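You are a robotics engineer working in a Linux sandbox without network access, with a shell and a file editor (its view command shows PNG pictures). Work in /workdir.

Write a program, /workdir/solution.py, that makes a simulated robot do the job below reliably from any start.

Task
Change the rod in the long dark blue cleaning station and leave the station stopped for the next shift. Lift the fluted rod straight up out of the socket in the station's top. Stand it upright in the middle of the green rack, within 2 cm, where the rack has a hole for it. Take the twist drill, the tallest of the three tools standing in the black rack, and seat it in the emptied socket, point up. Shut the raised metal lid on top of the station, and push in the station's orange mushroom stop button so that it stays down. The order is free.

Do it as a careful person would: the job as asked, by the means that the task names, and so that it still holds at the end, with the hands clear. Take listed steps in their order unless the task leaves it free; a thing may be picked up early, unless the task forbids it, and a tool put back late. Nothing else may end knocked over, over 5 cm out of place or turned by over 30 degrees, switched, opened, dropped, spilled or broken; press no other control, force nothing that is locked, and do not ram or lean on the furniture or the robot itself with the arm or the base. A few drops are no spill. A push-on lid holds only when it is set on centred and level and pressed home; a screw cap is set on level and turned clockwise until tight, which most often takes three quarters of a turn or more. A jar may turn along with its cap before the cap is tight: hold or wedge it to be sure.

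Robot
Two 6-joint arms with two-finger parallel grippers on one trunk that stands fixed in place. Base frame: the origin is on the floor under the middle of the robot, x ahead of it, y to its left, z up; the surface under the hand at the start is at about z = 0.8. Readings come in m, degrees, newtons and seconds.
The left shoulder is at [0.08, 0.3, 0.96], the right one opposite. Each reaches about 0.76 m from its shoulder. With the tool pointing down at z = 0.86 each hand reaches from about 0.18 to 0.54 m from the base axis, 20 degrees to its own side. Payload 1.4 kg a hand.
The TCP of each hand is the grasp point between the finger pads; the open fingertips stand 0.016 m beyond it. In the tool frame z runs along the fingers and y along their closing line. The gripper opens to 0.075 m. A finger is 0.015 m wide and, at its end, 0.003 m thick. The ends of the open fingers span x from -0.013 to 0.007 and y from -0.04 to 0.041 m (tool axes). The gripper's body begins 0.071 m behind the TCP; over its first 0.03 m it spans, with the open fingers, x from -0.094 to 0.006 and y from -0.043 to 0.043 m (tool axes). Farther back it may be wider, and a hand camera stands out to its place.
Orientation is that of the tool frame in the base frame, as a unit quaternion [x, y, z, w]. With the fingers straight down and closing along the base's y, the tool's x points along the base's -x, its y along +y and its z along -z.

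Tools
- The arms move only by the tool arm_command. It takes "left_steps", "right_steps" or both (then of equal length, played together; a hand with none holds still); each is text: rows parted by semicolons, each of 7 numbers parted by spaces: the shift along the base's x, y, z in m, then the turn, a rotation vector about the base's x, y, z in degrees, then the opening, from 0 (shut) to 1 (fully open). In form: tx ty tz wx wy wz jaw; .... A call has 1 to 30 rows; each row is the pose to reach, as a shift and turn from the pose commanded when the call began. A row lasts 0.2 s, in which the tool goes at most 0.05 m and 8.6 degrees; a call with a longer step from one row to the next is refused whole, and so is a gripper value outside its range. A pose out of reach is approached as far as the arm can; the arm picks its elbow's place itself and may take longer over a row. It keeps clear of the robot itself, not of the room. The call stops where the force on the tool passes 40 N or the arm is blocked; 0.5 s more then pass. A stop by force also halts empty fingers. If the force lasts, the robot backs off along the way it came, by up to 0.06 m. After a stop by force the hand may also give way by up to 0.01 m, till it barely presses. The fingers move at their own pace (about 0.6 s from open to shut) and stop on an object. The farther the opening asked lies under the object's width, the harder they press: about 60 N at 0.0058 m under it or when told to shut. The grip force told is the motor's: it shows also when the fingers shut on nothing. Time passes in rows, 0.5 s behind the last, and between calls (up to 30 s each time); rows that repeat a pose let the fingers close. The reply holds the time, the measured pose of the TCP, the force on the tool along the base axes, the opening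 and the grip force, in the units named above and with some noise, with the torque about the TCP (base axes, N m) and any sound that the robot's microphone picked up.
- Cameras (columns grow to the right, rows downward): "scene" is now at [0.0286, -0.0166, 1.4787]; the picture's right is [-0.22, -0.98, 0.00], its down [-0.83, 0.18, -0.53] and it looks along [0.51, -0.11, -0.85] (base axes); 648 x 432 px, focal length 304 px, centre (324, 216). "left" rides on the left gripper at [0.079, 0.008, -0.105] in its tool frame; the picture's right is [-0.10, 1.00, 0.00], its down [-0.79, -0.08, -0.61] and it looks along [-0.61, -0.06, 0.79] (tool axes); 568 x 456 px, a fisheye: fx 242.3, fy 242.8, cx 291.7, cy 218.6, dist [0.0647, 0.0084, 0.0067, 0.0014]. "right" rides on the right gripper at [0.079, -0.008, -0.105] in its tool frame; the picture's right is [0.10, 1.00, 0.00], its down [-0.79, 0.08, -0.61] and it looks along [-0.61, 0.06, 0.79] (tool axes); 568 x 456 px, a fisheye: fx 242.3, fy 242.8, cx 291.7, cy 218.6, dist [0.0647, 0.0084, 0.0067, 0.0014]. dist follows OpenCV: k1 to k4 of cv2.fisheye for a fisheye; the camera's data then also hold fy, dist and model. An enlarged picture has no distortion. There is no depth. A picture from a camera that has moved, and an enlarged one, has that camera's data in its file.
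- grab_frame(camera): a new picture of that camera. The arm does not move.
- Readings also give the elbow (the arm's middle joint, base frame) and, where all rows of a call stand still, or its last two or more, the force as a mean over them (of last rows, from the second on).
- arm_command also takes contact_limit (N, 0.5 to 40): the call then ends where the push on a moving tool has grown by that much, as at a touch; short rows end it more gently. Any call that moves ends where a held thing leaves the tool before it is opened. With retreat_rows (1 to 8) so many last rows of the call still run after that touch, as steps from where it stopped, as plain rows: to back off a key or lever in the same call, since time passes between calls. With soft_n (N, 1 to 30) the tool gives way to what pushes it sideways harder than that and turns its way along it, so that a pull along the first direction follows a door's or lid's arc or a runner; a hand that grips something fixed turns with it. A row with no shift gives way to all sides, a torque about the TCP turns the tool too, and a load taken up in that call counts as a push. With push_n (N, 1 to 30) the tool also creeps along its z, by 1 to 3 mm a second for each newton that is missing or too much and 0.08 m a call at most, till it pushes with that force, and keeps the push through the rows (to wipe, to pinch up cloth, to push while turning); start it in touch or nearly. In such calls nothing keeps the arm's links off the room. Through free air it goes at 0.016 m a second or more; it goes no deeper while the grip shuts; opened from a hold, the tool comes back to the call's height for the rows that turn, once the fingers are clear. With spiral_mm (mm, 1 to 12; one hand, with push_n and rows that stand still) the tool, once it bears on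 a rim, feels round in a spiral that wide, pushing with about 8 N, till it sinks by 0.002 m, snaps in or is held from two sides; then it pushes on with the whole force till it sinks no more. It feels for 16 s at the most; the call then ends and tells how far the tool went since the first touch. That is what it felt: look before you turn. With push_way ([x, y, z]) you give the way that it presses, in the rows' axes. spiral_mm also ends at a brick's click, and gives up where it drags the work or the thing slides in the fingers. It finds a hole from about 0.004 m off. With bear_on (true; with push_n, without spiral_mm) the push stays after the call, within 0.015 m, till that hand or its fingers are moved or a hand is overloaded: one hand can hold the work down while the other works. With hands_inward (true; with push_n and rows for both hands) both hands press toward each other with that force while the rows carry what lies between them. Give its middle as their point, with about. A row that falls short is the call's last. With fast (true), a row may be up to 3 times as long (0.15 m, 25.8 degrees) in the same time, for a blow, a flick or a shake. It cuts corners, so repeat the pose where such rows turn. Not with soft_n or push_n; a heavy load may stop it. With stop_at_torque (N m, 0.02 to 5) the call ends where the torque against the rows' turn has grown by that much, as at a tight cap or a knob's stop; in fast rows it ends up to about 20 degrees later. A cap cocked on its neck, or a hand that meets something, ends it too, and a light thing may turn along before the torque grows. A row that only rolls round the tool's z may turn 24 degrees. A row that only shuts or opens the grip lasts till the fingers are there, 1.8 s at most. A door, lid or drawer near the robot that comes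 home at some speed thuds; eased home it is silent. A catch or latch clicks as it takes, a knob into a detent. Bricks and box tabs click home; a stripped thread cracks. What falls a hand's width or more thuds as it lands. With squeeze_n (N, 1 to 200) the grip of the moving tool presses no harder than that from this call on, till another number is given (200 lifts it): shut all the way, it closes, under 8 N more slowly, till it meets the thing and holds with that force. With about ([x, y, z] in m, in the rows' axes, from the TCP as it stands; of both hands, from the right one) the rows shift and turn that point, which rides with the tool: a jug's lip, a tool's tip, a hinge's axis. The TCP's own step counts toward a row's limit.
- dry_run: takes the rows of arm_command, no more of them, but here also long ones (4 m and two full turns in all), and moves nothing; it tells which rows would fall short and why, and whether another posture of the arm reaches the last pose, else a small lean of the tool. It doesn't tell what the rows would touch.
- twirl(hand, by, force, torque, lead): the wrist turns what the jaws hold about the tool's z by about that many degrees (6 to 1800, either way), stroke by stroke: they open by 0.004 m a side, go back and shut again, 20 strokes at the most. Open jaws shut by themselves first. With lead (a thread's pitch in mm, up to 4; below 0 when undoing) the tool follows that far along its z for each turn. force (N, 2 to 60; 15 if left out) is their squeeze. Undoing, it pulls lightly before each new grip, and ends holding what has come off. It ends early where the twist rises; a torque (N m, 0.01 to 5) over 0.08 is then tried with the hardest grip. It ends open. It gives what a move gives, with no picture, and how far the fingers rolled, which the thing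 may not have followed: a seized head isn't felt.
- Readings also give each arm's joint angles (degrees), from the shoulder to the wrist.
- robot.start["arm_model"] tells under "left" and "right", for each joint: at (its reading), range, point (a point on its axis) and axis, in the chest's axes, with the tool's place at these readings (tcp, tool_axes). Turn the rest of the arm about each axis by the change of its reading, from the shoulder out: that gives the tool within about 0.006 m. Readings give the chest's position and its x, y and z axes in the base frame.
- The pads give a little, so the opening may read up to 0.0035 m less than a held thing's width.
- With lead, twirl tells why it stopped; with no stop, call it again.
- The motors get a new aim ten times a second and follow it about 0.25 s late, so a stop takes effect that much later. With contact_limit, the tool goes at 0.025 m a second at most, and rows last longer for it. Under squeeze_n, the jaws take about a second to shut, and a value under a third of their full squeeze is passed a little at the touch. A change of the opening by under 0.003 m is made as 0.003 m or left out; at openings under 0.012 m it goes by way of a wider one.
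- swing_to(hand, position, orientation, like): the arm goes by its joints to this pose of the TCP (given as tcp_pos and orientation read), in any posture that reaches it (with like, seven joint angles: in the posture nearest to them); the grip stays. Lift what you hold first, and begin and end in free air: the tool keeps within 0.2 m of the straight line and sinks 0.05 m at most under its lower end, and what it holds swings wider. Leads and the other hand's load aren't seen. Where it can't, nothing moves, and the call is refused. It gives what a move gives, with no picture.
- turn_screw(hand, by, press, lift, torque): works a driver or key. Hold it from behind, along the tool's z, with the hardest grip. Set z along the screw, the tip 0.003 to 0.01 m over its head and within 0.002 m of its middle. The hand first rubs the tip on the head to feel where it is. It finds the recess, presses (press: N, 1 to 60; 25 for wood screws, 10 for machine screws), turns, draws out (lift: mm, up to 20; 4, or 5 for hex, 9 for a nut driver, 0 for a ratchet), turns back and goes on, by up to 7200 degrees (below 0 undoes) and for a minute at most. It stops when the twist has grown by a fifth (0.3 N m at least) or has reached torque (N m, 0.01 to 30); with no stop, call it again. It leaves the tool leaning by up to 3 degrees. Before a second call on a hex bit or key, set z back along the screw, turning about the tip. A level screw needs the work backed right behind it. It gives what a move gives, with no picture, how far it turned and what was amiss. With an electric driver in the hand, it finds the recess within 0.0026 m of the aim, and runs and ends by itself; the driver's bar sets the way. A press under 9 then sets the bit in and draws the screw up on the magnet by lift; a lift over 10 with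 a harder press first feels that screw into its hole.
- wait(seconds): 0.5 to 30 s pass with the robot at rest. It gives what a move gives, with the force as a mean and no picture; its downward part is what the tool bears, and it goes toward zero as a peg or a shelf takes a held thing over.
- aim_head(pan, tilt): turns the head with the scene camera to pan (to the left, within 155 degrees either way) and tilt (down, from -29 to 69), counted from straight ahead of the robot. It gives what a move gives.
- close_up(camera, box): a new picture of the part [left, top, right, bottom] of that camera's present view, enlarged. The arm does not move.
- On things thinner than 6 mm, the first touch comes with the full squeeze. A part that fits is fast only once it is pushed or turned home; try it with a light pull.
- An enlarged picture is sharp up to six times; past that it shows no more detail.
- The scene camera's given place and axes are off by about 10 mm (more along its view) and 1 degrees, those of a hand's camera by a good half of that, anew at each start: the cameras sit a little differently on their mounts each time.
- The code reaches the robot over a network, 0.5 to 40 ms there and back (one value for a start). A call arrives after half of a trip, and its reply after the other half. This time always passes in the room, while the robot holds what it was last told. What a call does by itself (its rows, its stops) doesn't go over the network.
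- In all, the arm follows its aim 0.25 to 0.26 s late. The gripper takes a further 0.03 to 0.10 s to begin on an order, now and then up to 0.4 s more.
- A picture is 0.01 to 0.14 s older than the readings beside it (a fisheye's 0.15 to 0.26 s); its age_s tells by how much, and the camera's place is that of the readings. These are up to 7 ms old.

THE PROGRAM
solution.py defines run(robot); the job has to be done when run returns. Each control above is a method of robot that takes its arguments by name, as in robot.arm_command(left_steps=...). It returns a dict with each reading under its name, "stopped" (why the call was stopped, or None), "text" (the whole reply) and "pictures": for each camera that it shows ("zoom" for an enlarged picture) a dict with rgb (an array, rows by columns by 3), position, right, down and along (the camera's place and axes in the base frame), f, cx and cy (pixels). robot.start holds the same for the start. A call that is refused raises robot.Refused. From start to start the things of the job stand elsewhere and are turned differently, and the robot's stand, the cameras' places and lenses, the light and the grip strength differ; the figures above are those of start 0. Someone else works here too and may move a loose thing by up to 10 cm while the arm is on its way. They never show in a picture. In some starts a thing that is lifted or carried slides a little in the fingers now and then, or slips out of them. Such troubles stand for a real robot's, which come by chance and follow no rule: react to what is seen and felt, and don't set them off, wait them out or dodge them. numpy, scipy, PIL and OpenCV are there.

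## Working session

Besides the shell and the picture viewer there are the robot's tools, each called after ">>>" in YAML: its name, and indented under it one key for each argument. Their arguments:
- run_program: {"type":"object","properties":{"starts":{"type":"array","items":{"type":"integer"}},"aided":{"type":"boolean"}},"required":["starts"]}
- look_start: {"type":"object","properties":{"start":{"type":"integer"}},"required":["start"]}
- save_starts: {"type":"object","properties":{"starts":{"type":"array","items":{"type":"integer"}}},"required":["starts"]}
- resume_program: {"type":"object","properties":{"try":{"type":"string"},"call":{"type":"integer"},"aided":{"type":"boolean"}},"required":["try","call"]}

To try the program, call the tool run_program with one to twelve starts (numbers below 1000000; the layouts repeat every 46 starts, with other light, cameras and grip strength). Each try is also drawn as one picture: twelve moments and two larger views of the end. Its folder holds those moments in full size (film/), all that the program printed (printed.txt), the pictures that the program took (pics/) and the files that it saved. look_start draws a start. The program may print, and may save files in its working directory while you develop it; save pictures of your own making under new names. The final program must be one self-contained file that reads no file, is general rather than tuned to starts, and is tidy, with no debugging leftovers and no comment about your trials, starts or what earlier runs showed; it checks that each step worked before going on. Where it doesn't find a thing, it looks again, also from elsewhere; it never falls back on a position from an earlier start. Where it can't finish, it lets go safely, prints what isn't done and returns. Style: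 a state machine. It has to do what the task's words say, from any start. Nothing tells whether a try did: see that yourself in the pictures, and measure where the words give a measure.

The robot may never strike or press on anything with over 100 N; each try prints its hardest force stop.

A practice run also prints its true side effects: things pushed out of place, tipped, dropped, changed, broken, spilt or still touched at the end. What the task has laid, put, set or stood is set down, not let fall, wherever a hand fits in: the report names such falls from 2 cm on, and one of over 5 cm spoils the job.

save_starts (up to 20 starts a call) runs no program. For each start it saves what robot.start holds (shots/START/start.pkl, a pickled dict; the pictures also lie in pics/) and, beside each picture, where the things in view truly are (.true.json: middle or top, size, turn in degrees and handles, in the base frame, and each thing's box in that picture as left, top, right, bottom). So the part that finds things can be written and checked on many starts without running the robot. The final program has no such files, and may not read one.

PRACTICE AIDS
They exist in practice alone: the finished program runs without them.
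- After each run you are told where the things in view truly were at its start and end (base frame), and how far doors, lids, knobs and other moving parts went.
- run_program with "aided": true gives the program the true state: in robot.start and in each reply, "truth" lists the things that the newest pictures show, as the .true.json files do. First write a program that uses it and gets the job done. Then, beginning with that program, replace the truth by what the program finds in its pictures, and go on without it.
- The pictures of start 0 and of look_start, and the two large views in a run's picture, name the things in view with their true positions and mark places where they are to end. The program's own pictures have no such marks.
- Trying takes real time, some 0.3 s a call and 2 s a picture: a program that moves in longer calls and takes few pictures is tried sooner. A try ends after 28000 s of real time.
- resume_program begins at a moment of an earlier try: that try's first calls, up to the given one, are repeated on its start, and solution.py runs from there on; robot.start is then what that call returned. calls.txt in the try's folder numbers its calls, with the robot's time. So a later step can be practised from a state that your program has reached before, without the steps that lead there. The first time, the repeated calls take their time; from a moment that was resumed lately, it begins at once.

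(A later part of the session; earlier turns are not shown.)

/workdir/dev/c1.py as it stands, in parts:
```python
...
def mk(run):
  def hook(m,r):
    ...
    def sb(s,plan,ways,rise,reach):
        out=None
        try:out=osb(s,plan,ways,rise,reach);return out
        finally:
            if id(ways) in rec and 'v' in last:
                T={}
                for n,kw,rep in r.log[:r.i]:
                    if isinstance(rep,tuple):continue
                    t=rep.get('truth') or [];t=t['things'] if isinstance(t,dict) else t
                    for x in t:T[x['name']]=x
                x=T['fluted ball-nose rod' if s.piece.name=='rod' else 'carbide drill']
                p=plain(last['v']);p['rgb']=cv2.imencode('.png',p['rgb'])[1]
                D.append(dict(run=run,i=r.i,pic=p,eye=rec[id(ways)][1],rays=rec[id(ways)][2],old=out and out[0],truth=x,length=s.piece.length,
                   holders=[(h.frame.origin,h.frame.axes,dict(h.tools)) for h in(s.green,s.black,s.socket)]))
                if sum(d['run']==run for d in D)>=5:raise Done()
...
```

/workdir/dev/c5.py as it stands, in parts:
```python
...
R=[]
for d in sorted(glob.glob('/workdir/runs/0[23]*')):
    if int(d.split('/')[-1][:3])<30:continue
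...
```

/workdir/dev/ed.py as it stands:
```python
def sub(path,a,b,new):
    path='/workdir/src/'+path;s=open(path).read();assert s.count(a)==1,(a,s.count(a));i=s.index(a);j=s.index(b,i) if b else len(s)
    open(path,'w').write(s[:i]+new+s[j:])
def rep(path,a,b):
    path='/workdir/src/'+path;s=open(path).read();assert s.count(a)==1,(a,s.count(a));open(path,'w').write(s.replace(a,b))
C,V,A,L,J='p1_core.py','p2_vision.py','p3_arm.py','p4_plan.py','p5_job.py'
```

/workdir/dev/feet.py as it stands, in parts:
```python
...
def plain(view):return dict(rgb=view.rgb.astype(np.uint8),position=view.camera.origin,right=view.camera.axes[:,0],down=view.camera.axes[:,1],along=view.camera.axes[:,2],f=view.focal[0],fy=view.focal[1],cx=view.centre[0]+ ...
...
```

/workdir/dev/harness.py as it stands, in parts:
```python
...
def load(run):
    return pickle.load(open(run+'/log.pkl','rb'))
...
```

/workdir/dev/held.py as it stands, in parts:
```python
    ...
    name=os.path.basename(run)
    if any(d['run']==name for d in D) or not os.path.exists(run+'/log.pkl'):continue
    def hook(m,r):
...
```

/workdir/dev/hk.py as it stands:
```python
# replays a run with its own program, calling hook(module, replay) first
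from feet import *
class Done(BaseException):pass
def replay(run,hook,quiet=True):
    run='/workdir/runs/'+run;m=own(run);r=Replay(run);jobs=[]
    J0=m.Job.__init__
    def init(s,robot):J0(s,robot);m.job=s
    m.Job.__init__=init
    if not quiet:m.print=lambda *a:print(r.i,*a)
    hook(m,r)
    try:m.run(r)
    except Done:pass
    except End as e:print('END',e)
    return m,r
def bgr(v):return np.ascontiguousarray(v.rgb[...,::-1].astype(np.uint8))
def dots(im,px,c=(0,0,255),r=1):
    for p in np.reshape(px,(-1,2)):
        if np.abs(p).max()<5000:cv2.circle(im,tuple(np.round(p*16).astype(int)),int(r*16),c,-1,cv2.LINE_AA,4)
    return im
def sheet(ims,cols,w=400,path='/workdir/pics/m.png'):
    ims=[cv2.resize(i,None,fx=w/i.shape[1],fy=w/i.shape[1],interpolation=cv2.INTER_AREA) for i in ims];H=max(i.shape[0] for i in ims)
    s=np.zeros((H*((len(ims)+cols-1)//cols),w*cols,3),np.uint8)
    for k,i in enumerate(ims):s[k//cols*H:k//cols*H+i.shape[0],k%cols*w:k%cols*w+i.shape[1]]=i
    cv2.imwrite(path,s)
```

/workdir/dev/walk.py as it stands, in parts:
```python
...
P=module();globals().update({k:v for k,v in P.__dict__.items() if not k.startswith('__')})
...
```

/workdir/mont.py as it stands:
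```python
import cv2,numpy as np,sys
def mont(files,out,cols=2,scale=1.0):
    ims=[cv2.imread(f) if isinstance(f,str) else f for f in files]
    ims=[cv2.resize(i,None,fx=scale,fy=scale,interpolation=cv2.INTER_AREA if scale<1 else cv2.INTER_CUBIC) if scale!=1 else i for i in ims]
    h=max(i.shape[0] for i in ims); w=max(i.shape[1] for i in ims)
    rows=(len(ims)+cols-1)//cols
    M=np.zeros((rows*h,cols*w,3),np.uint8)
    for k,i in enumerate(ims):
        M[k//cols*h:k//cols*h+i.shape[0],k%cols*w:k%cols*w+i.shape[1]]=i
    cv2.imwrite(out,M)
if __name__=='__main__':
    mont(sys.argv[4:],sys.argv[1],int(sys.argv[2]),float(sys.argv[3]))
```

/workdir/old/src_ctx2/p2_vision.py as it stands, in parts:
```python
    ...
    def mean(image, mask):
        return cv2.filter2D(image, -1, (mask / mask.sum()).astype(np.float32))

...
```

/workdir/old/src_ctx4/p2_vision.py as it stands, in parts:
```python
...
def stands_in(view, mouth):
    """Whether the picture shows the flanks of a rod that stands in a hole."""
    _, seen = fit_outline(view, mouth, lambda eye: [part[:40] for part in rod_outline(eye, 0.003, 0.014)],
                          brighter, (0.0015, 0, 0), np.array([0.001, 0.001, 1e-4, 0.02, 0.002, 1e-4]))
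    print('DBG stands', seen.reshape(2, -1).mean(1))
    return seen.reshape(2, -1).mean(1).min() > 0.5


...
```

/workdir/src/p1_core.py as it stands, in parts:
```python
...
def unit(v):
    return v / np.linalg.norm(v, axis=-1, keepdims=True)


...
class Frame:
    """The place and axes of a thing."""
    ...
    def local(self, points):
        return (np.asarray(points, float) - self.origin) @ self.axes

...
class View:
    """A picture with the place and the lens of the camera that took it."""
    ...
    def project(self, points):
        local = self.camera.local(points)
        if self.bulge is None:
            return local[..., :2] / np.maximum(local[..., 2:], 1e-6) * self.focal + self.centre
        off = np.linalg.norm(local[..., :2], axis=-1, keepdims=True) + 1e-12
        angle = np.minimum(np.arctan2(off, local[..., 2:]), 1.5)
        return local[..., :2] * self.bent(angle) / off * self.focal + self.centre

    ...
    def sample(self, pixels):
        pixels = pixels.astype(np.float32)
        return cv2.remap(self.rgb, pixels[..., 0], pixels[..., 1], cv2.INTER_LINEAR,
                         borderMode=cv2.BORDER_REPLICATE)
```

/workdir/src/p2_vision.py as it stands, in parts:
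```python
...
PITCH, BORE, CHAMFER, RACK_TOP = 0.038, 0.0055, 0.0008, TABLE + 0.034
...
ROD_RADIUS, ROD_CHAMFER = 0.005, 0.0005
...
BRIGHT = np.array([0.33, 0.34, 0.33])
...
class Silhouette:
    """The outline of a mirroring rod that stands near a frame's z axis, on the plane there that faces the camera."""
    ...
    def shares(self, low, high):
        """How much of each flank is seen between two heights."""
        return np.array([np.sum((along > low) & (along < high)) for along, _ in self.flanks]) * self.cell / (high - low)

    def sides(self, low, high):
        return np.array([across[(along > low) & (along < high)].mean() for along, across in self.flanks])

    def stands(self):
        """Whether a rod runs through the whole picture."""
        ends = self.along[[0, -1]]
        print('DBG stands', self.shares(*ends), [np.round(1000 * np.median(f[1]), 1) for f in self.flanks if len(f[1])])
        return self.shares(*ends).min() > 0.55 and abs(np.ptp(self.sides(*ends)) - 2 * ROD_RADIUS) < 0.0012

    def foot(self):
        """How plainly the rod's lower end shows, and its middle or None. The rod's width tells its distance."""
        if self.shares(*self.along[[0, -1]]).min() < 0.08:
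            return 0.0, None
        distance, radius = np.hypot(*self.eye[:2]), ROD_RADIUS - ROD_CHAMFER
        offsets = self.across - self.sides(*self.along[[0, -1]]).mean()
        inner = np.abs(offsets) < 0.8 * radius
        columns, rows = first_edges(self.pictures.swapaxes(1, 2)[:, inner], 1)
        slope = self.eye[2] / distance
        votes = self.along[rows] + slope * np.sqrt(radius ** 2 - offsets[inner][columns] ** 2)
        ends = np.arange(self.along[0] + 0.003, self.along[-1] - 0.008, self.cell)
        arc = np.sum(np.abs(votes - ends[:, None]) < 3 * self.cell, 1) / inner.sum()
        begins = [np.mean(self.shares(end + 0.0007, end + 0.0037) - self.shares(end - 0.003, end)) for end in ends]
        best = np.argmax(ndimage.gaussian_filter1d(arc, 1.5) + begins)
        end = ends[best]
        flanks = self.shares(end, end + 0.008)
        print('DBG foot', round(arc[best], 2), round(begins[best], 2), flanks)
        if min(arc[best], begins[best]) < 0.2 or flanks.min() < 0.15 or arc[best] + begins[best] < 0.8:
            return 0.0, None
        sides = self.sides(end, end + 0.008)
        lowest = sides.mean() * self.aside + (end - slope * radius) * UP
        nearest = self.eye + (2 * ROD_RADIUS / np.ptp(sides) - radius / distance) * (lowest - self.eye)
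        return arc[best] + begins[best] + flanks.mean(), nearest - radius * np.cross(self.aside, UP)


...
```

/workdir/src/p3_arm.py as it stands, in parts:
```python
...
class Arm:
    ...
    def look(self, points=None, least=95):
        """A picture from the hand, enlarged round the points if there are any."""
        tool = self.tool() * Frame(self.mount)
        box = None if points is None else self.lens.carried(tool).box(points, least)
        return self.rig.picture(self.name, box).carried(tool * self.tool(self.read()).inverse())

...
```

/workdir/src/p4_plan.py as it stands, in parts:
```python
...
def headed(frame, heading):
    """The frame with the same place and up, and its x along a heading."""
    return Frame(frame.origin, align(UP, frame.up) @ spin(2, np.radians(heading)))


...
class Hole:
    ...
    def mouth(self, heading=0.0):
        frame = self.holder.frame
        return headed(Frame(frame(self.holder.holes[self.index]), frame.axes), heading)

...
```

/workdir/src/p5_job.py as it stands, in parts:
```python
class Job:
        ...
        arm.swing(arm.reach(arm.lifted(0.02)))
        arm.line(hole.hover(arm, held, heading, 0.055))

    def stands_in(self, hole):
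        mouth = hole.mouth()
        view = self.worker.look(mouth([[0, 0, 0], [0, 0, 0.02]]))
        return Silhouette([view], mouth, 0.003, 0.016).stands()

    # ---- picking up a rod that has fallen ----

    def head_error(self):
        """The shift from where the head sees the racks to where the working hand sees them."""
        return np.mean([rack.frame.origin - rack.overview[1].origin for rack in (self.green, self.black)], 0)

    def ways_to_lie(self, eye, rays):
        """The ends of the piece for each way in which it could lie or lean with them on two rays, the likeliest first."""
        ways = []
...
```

View /workdir/pics/m.png

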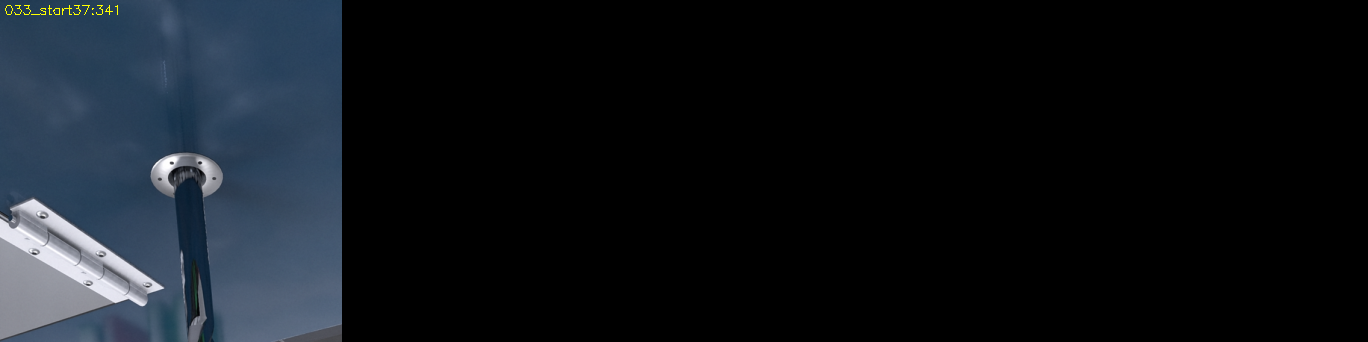

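```bash
cd /workdir/dev; cat > c6.py <<'E'
# collects the pictures of stands_in with the truth
from hk import *
import pickle
part=int(sys.argv[1]);D=[]
def mk(run):
  def hook(m,r):
    ol=m.Arm.look;last={}
    def l(a,*x,**k):last['v']=ol(a,*x,**k);return last['v']
    m.Arm.look=l
    o=m.Job.stands_in
    def f(s,hole):
        out=o(s,hole);T=r.truth
        x=T['fluted ball-nose rod' if s.piece.name=='rod' else 'carbide drill'];h=hole.holder
        p=plain(last['v']);p['rgb']=cv2.imencode('.png',p['rgb'])[1]
        D.append(dict(run=run,i=r.i,pic=p,old=bool(out),truth=dict(x),length=s.piece.length,name=h.name,frame=(h.frame.origin,h.frame.axes),index=hole.index,mouth=hole.mouth().origin,depth=h.depth))
        if sum(d['run']==run for d in D)>=40:raise Done()
        return out
    m.Job.stands_in=f
  return hook
runs=[os.path.basename(x) for x in sorted(glob.glob('/workdir/runs/0[23]*')) if int(os.path.basename(x)[:3])>=29 and os.path.exists(x+'/log.pkl')]
for run in runs[part::2]:
    try:replay(run,mk(run))
    except Done:pass
    except Exception as e:print(run,repr(e)[:100])
    print(run,len(D),flush=True);pickle.dump(D,open(f'stands{part}.pkl','wb'))
E
(OMP_NUM_THREADS=1 python3 c6.py 0 > /tmp/c60.txt 2>&1 & OMP_NUM_THREADS=1 python3 c6.py 1 > /tmp/c61.txt 2>&1; wait; tail -qn1 /tmp/c60.txt /tmp/c61.txt)
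```

```text
Still running in the background as job /tmp/bash_jobs.1000/5e31851beb06 (pid 11515).
```

```bash
cd /workdir/dev; tail -qn1 /tmp/c60.txt /tmp/c61.txt; cat > c7.py <<'E'
from walk import *
import pickle
P.print=lambda *a:None
D=pickle.load(open('stands0.pkl','rb'))+pickle.load(open('stands1.pkl','rb'))
def prep(d):
    p=dict(d['pic']);p['rgb']=cv2.imdecode(p['rgb'],1);d['v']=View(p);c=np.array(d['truth']['centre'])
    d['F']=Frame(*d['frame']);d['M']=headed(Frame(d['mouth'],d['F'].axes),0)
    top=0.8745 if d['name']=='socket' else 0.834
    d['y']=bool(np.linalg.norm((c-d['mouth'])[:2])<0.022 and d['truth']['tilt']<8 and abs(c[2]-(top-d['depth']+d['length']/2))<0.006)
for d in D:prep(d)
def dark(d,lo,hi):
    v,M=d['v'],d['M'];aside=unit(np.cross(UP,M.local(v.camera.origin)))
    pts=np.linspace(lo,hi,24)[:,None,None]*UP+np.arange(-12,12.1,.5)[:,None]*aside/1000
    return np.log(v.sample(v.project(M(pts)))@BRIGHT+15)
def feat(d):
    s=Silhouette([d['v']],d['M'],0.003,0.016);e=s.along[[0,-1]];sh=s.shares(*e);w=np.ptp(s.sides(*e)) if sh.min()>0 else 0
    g=dark(d,0.008,0.02);x=np.arange(-12,12.1,.5)
    core=g[:,abs(x)<=3.5];L=np.median(g[:,x<=-7.5],axis=1);R=np.median(g[:,x>=7.5],axis=1)
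    dk=np.median(np.minimum(L,R)-np.median(core,axis=1))
    diff=np.median(np.minimum(np.abs(core-L[:,None]).mean(1),np.abs(core-R[:,None]).mean(1)))
    return sh.sum(),w*1000,dk,diff
if __name__=='__main__':
    for d in D:d['f']=feat(d)
    for n in('green rack','black rack','socket'):
        for y in(True,False):
            E=[d for d in D if d['name']==n and d['y']==y]
            if not E:continue
            F=np.array([d['f'] for d in E]);print(n,y,len(E),'old wrong',sum(d['old']!=y for d in E))
            for k,nm in enumerate(('sum','w','dark','diff')):
                o=np.sort(F[:,k]);print('   ',nm,np.round(o[:5],2),np.round(np.median(o),2),np.round(o[-5:],2))
E
python3 c7.py
```

```text
038_start222 155
038_start223 166
green rack True 57 old wrong 1
    sum [1.52 1.53 1.54 1.59 1.62] 1.84 [1.88 1.89 1.89 1.89 1.9 ]
    w [9.68 9.69 9.73 9.82 9.82] 9.97 [10.03 10.05 10.05 10.08 10.12]
    dark [0.37 0.39 0.4  0.4  0.43] 0.53 [0.64 0.65 0.66 0.66 0.67]
    diff [0.37 0.39 0.41 0.41 0.42] 0.54 [0.65 0.66 0.66 0.66 0.68]
green rack False 136 old wrong 10
    sum [0.12 0.16 0.18 0.2  0.2 ] 0.35 [1.66 1.7  1.8  1.8  1.85]
    w [7.88 8.55 8.94 8.99 9.06] 10.08 [10.61 10.61 10.96 11.39 12.31]
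    dark [-0.46 -0.17 -0.16 -0.12 -0.1 ] -0.01 [0.42 0.49 0.56 0.65 0.71]
    diff [0. 0. 0. 0. 0.] 0.01 [0.42 0.49 0.58 0.65 0.71]
black rack True 5 old wrong 0
    sum [1.77 1.77 1.89 1.98 1.98] 1.89 [1.77 1.77 1.89 1.98 1.98]
    w [9.89 9.9  9.92 9.97 9.98] 9.92 [9.89 9.9  9.92 9.97 9.98]
    dark [0.15 0.63 0.65 0.81 0.9 ] 0.65 [0.15 0.63 0.65 0.81 0.9 ]
    diff [0.36 0.67 0.68 0.8  0.88] 0.68 [0.36 0.67 0.68 0.8  0.88]
black rack False 32 old wrong 4
    sum [0.08 0.09 0.09 0.14 0.19] 0.34 [0.71 0.73 0.74 1.39 1.71]
    w [9.05 9.35 9.58 9.58 9.7 ] 10.13 [10.35 10.37 10.43 10.89 11.08]
    dark [-0.21 -0.18 -0.16 -0.08 -0.07] -0.03 [0.15 0.34 0.39 0.64 1.19]
    diff [0.01 0.01 0.01 0.01 0.01] 0.02 [0.15 0.28 0.46 0.6  0.92]
socket True 66 old wrong 1
    sum [0.71 1.35 1.76 1.78 1.79] 1.9 [1.98 1.98 1.98 1.98 1.98]
    w [9.7  9.7  9.71 9.71 9.73] 9.84 [9.97 9.97 9.97 9.98 9.99]
    dark [0.45 0.46 0.47 0.48 0.53] 0.68 [0.81 0.82 0.82 0.82 0.84]
    diff [0.45 0.45 0.5  0.51 0.51] 0.63 [0.81 0.82 0.83 0.83 0.84]
socket False 25 old wrong 11
    sum [0.12 0.15 0.15 0.19 0.19] 0.66 [1.89 1.98 1.98 1.98 1.98]
    w [8.95 9.31 9.34 9.56 9.63] 9.81 [10.26 10.35 10.43 10.45 10.8 ]
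    dark [-0.76 -0.59 -0.14 -0.05 -0.04] 0.48 [0.69 0.7  0.72 0.73 0.76]
    diff [0.01 0.01 0.01 0.01 0.01] 0.48 [0.65 0.68 0.68 0.72 0.74]
```

```bash
cd /workdir/dev; cat > c8.py <<'E'
from c7 import *
from hk import sheet
ims=[]
for d in D:
    f=feat(d)
    if not d['y'] and (d['old'] or f[3]>0.2):
        c=np.array(d['truth']['centre']);print(len(ims),d['run'],d['i'],d['name'][:5],d['index'],d['old'],np.round(f,2),np.round(1000*(c-d['mouth'])),d['truth']['tilt'])
        im=bgr(d['v']);dots(im,d['v'].project(d['M']([[0,0,0],[0,0,.02]])),r=4);cv2.putText(im,str(len(ims)),(5,50),0,1.6,(0,255,255),3);ims.append(im)
sheet(ims,9,150)
E
python3 c8.py
```

```text
0 029_start0 441 socke 0 False [ 0.38 10.8  -0.14  0.31] [ 43. -19.   5.] 90
1 031_start48 190 socke 0 False [0.66 9.7  0.61 0.65] [28. -5. 70.] 0
2 033_start26 192 socke 0 True [1.86 9.94 0.73 0.61] [-23.  -6.  24.] 0
3 035_start210 208 socke 0 True [1.87 9.95 0.7  0.64] [-22.  -7.  24.] 0
4 029_start4 104 green 4 False [ 0.68  7.88 -0.06  0.22] [-17.   0.  51.] 0
5 029_start4 106 green 1 True [ 0.6  10.61 -0.06  0.03] [21.  5. 51.] 0
6 029_start4 130 green 2 True [ 0.6  10.35 -0.02  0.02] [ 26. -33.  51.] 0
7 029_start4 152 green 2 True [ 0.56 10.47 -0.01  0.02] [ 26. -33.  51.] 0
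8 029_start4 174 green 0 True [ 0.51 10.45 -0.    0.01] [17. 42. 51.] 0
9 029_start4 196 green 2 True [ 0.63 10.39  0.    0.05] [ 26. -33.  51.] 0
10 029_start4 222 green 4 False [ 0.32  9.58 -0.46  0.23] [-16.   1.  51.] 0
11 029_start4 468 black 3 True [ 0.6  10.35 -0.03  0.04] [  -5. -285.  -29.] 90
12 029_start4 487 black 3 False [ 0.74 10.27  0.39  0.46] [  -3. -283.  -29.] 90
13 029_start4 493 black 7 True [ 0.6  10.43 -0.03  0.01] [ -41. -282.  -29.] 90
14 029_start4 515 black 3 False [ 0.73 10.3   0.34  0.28] [  -4. -283.  -29.] 90
15 031_start33 98 socke 0 True [ 1.98 10.45  0.76  0.74] [-19.   3.  48.] 0
16 031_start36 124 green 4 True [1.7  9.94 0.71 0.71] [-24.  -6.  25.] 0
17 031_start36 206 socke 0 True [1.98 9.81 0.72 0.72] [-26. -12.  25.] 0
18 031_start57 125 green 4 True [1.8  9.89 0.65 0.65] [-25.  -4.  25.] 0
19 031_start57 196 socke 0 True [1.98 9.83 0.69 0.68] [-26. -14.  26.] 0
20 033_start37 288 socke 0 True [1.34 9.68 0.48 0.48] [ 35. -17.  73.] 0
21 033_start37 317 socke 0 True [1.89 9.64 0.5  0.5 ] [ 37. -17.  77.] 0
22 033_start37 341 socke 0 False [1.01 9.77 0.53 0.53] [ 33. -16.  74.] 0
23 033_start37 584 black 0 True [ 1.71 10.89  1.19  0.92] [ 54. 163.   1.] 90
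24 035_start205 130 green 4 True [1.8  9.9  0.42 0.42] [-28.   1.  25.] 0
25 035_start205 197 socke 0 True [1.98 9.88 0.66 0.53] [-29.   3.  24.] 0
26 037_start220 95 socke 0 True [1.89 9.74 0.68 0.68] [-25. -13.  30.] 0
27 037_start220 155 green 4 True [1.85 9.99 0.49 0.49] [-26.  -8.  25.] 0
28 037_start220 188 black 5 True [ 1.39 10.07  0.64  0.6 ] [-25.  -5.  17.] 0
29 037_start220 276 socke 0 True [1.88 9.78 0.62 0.64] [-24. -12.  25.] 0
30 038_start220 136 green 4 True [1.66 9.38 0.56 0.58] [-25.  -7.  25.] 0
31 038_start220 222 socke 0 True [1.89 9.77 0.62 0.63] [-24. -13.  25.] 0
```

View /workdir/pics/m.png

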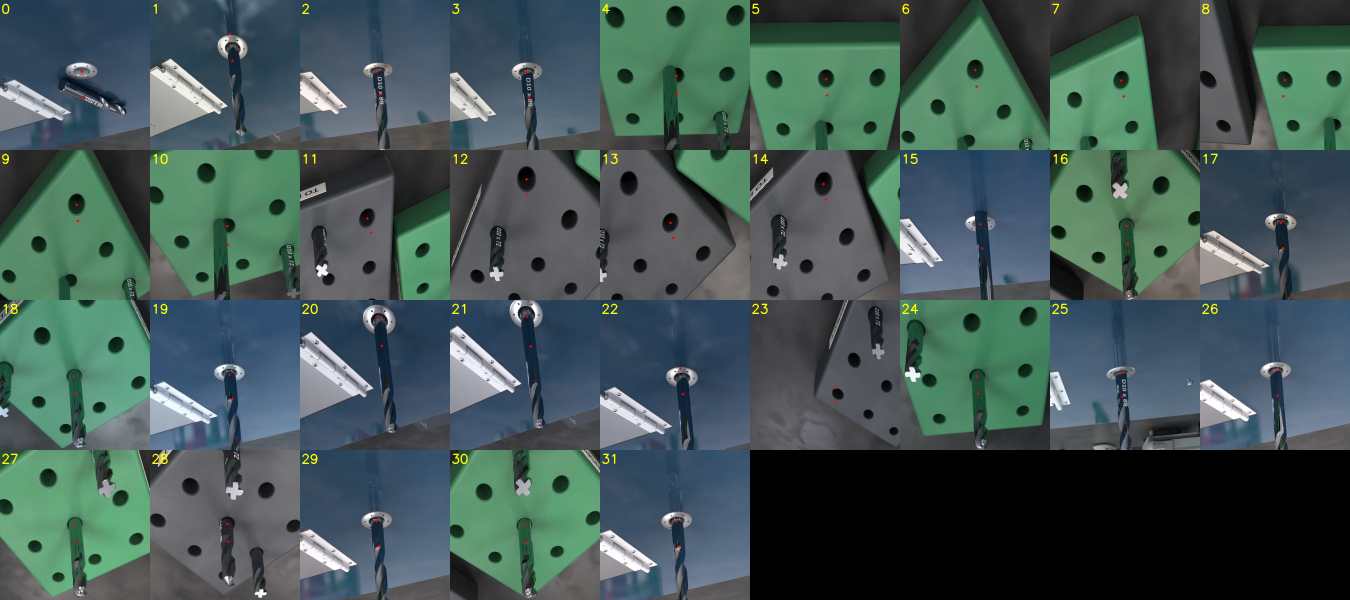

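```bash
cd /workdir/dev; python3 - <<'E'
from ed import *
sub(V,'''    def stands(self):''','''    def foot(self):''','''    def stands(self):
        """Whether a rod runs through the whole picture, by its flanks or by being darker than what is beside it."""
        ends, shade = self.along[[0, -1]], np.log(self.pictures[0] @ BRIGHT + 15)
        left, core, right = (np.median(shade[:, np.abs(self.across - middle) < 0.003], 1) for middle in (-0.011, 0, 0.011))
        shares, darker = self.shares(*ends), np.median(np.minimum(left, right) - core)
        print('DBG stands', np.round(shares, 2), round(darker, 2))
        return darker > 0.25 or (shares.sum() > 1.25 and abs(np.ptp(self.sides(*ends)) - 2 * ROD_RADIUS) < 0.0012)

''')
sub(J,'''    def stands_in(self, hole):''','''    # ---- picking up a rod''','''    def stands_in(self, hole):
        """Whether a rod stands in a hole. It is looked for where it would rise in front of the hole's far rim."""
        mouth = hole.mouth()
        view = self.worker.look(mouth([[0, 0, 0], [0, 0, 0.03]]))
        eye = mouth.local(view.camera.origin)
        low = BORE * eye[2] / np.hypot(*eye[:2])
        return low < 0.035 and Silhouette([view], mouth, low, low + 0.013).stands()

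''')
E
grep -n "^BORE\|BORE," ../src/p2_vision.py | head -3; cat > c9.py <<'E'
from c7 import *
neg={('029_start0',441),('033_start37',584)}
R=[]
for d in D:
    c=np.array(d['truth']['centre'])
    y=d['y'] or (d['truth']['tilt']<8 and (d['old'] or d['name']=='socket') and d['run']!='029_start4' and np.linalg.norm((c-d['mouth'])[:2])<0.045)
    eye=d['M'].local(d['v'].camera.origin);low=BORE*eye[2]/np.hypot(*eye[:2]);got=[]
    P.print=lambda *a:got.append(a)
    out=low<0.035 and Silhouette([d['v']],d['M'],low,low+0.013).stands()
    R.append((d['name'],y,out,got[0][1].sum() if got else 0,got[0][2] if got else 0,low))
    if out!=y:print(d['run'],d['i'],R[-1])
for n in('green rack','black rack','socket'):
    for y in(True,False):
        F=np.array([r[3:] for r in R if r[0]==n and r[1]==y]);s=slice(0,5) if y else slice(-5,None)
        print(n,y,len(F),'sum',np.sort(F[:,0])[s].round(2),'dark',np.sort(F[:,1])[s].round(2),'low',F[:,2].max().round(3))
E
python3 c9.py
```

```text
2:PITCH, BORE, CHAMFER, RACK_TOP = 0.038, 0.0055, 0.0008, TABLE + 0.034
249:    depth, rim, opening = 0.026, BORE, 0.03
032_start33 254 ('socket', np.True_, np.False_, np.float64(0.6900000000000001), np.float64(-0.75), np.float64(0.002819639413972494))
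032_start25 233 ('socket', np.True_, np.False_, np.float64(0.22), np.float64(-0.06), np.float64(0.0032441705075166288))
033_start37 584 ('black rack', False, np.True_, np.float64(0.72), np.float64(1.13), np.float64(0.008269841274262705))
green rack True 62 sum [1.58 1.64 1.65 1.72 1.83] dark [0.35 0.39 0.4  0.41 0.43] low 0.008
green rack False 131 sum [0.44 0.84 1.05 1.05 1.07] dark [ 0.   -0.    0.01  0.01  0.02] low 0.013
black rack True 6 sum [1.6  1.75 1.8  1.91 1.94] dark [0.15 0.64 0.64 0.66 0.82] low 0.008
black rack False 31 sum [0.18 0.26 0.27 0.4  0.72] dark [-0.    0.01  0.01  0.01  1.13] low 0.016
socket True 81 sum [0.22 0.69 0.71 0.93 1.07] dark [-0.75 -0.06  0.32  0.44  0.45] low 0.004
socket False 10 sum [0.2  0.2  0.2  0.34 0.37] dark [-0.03 -0.03 -0.02 -0.02 -0.02] low 0.003
```

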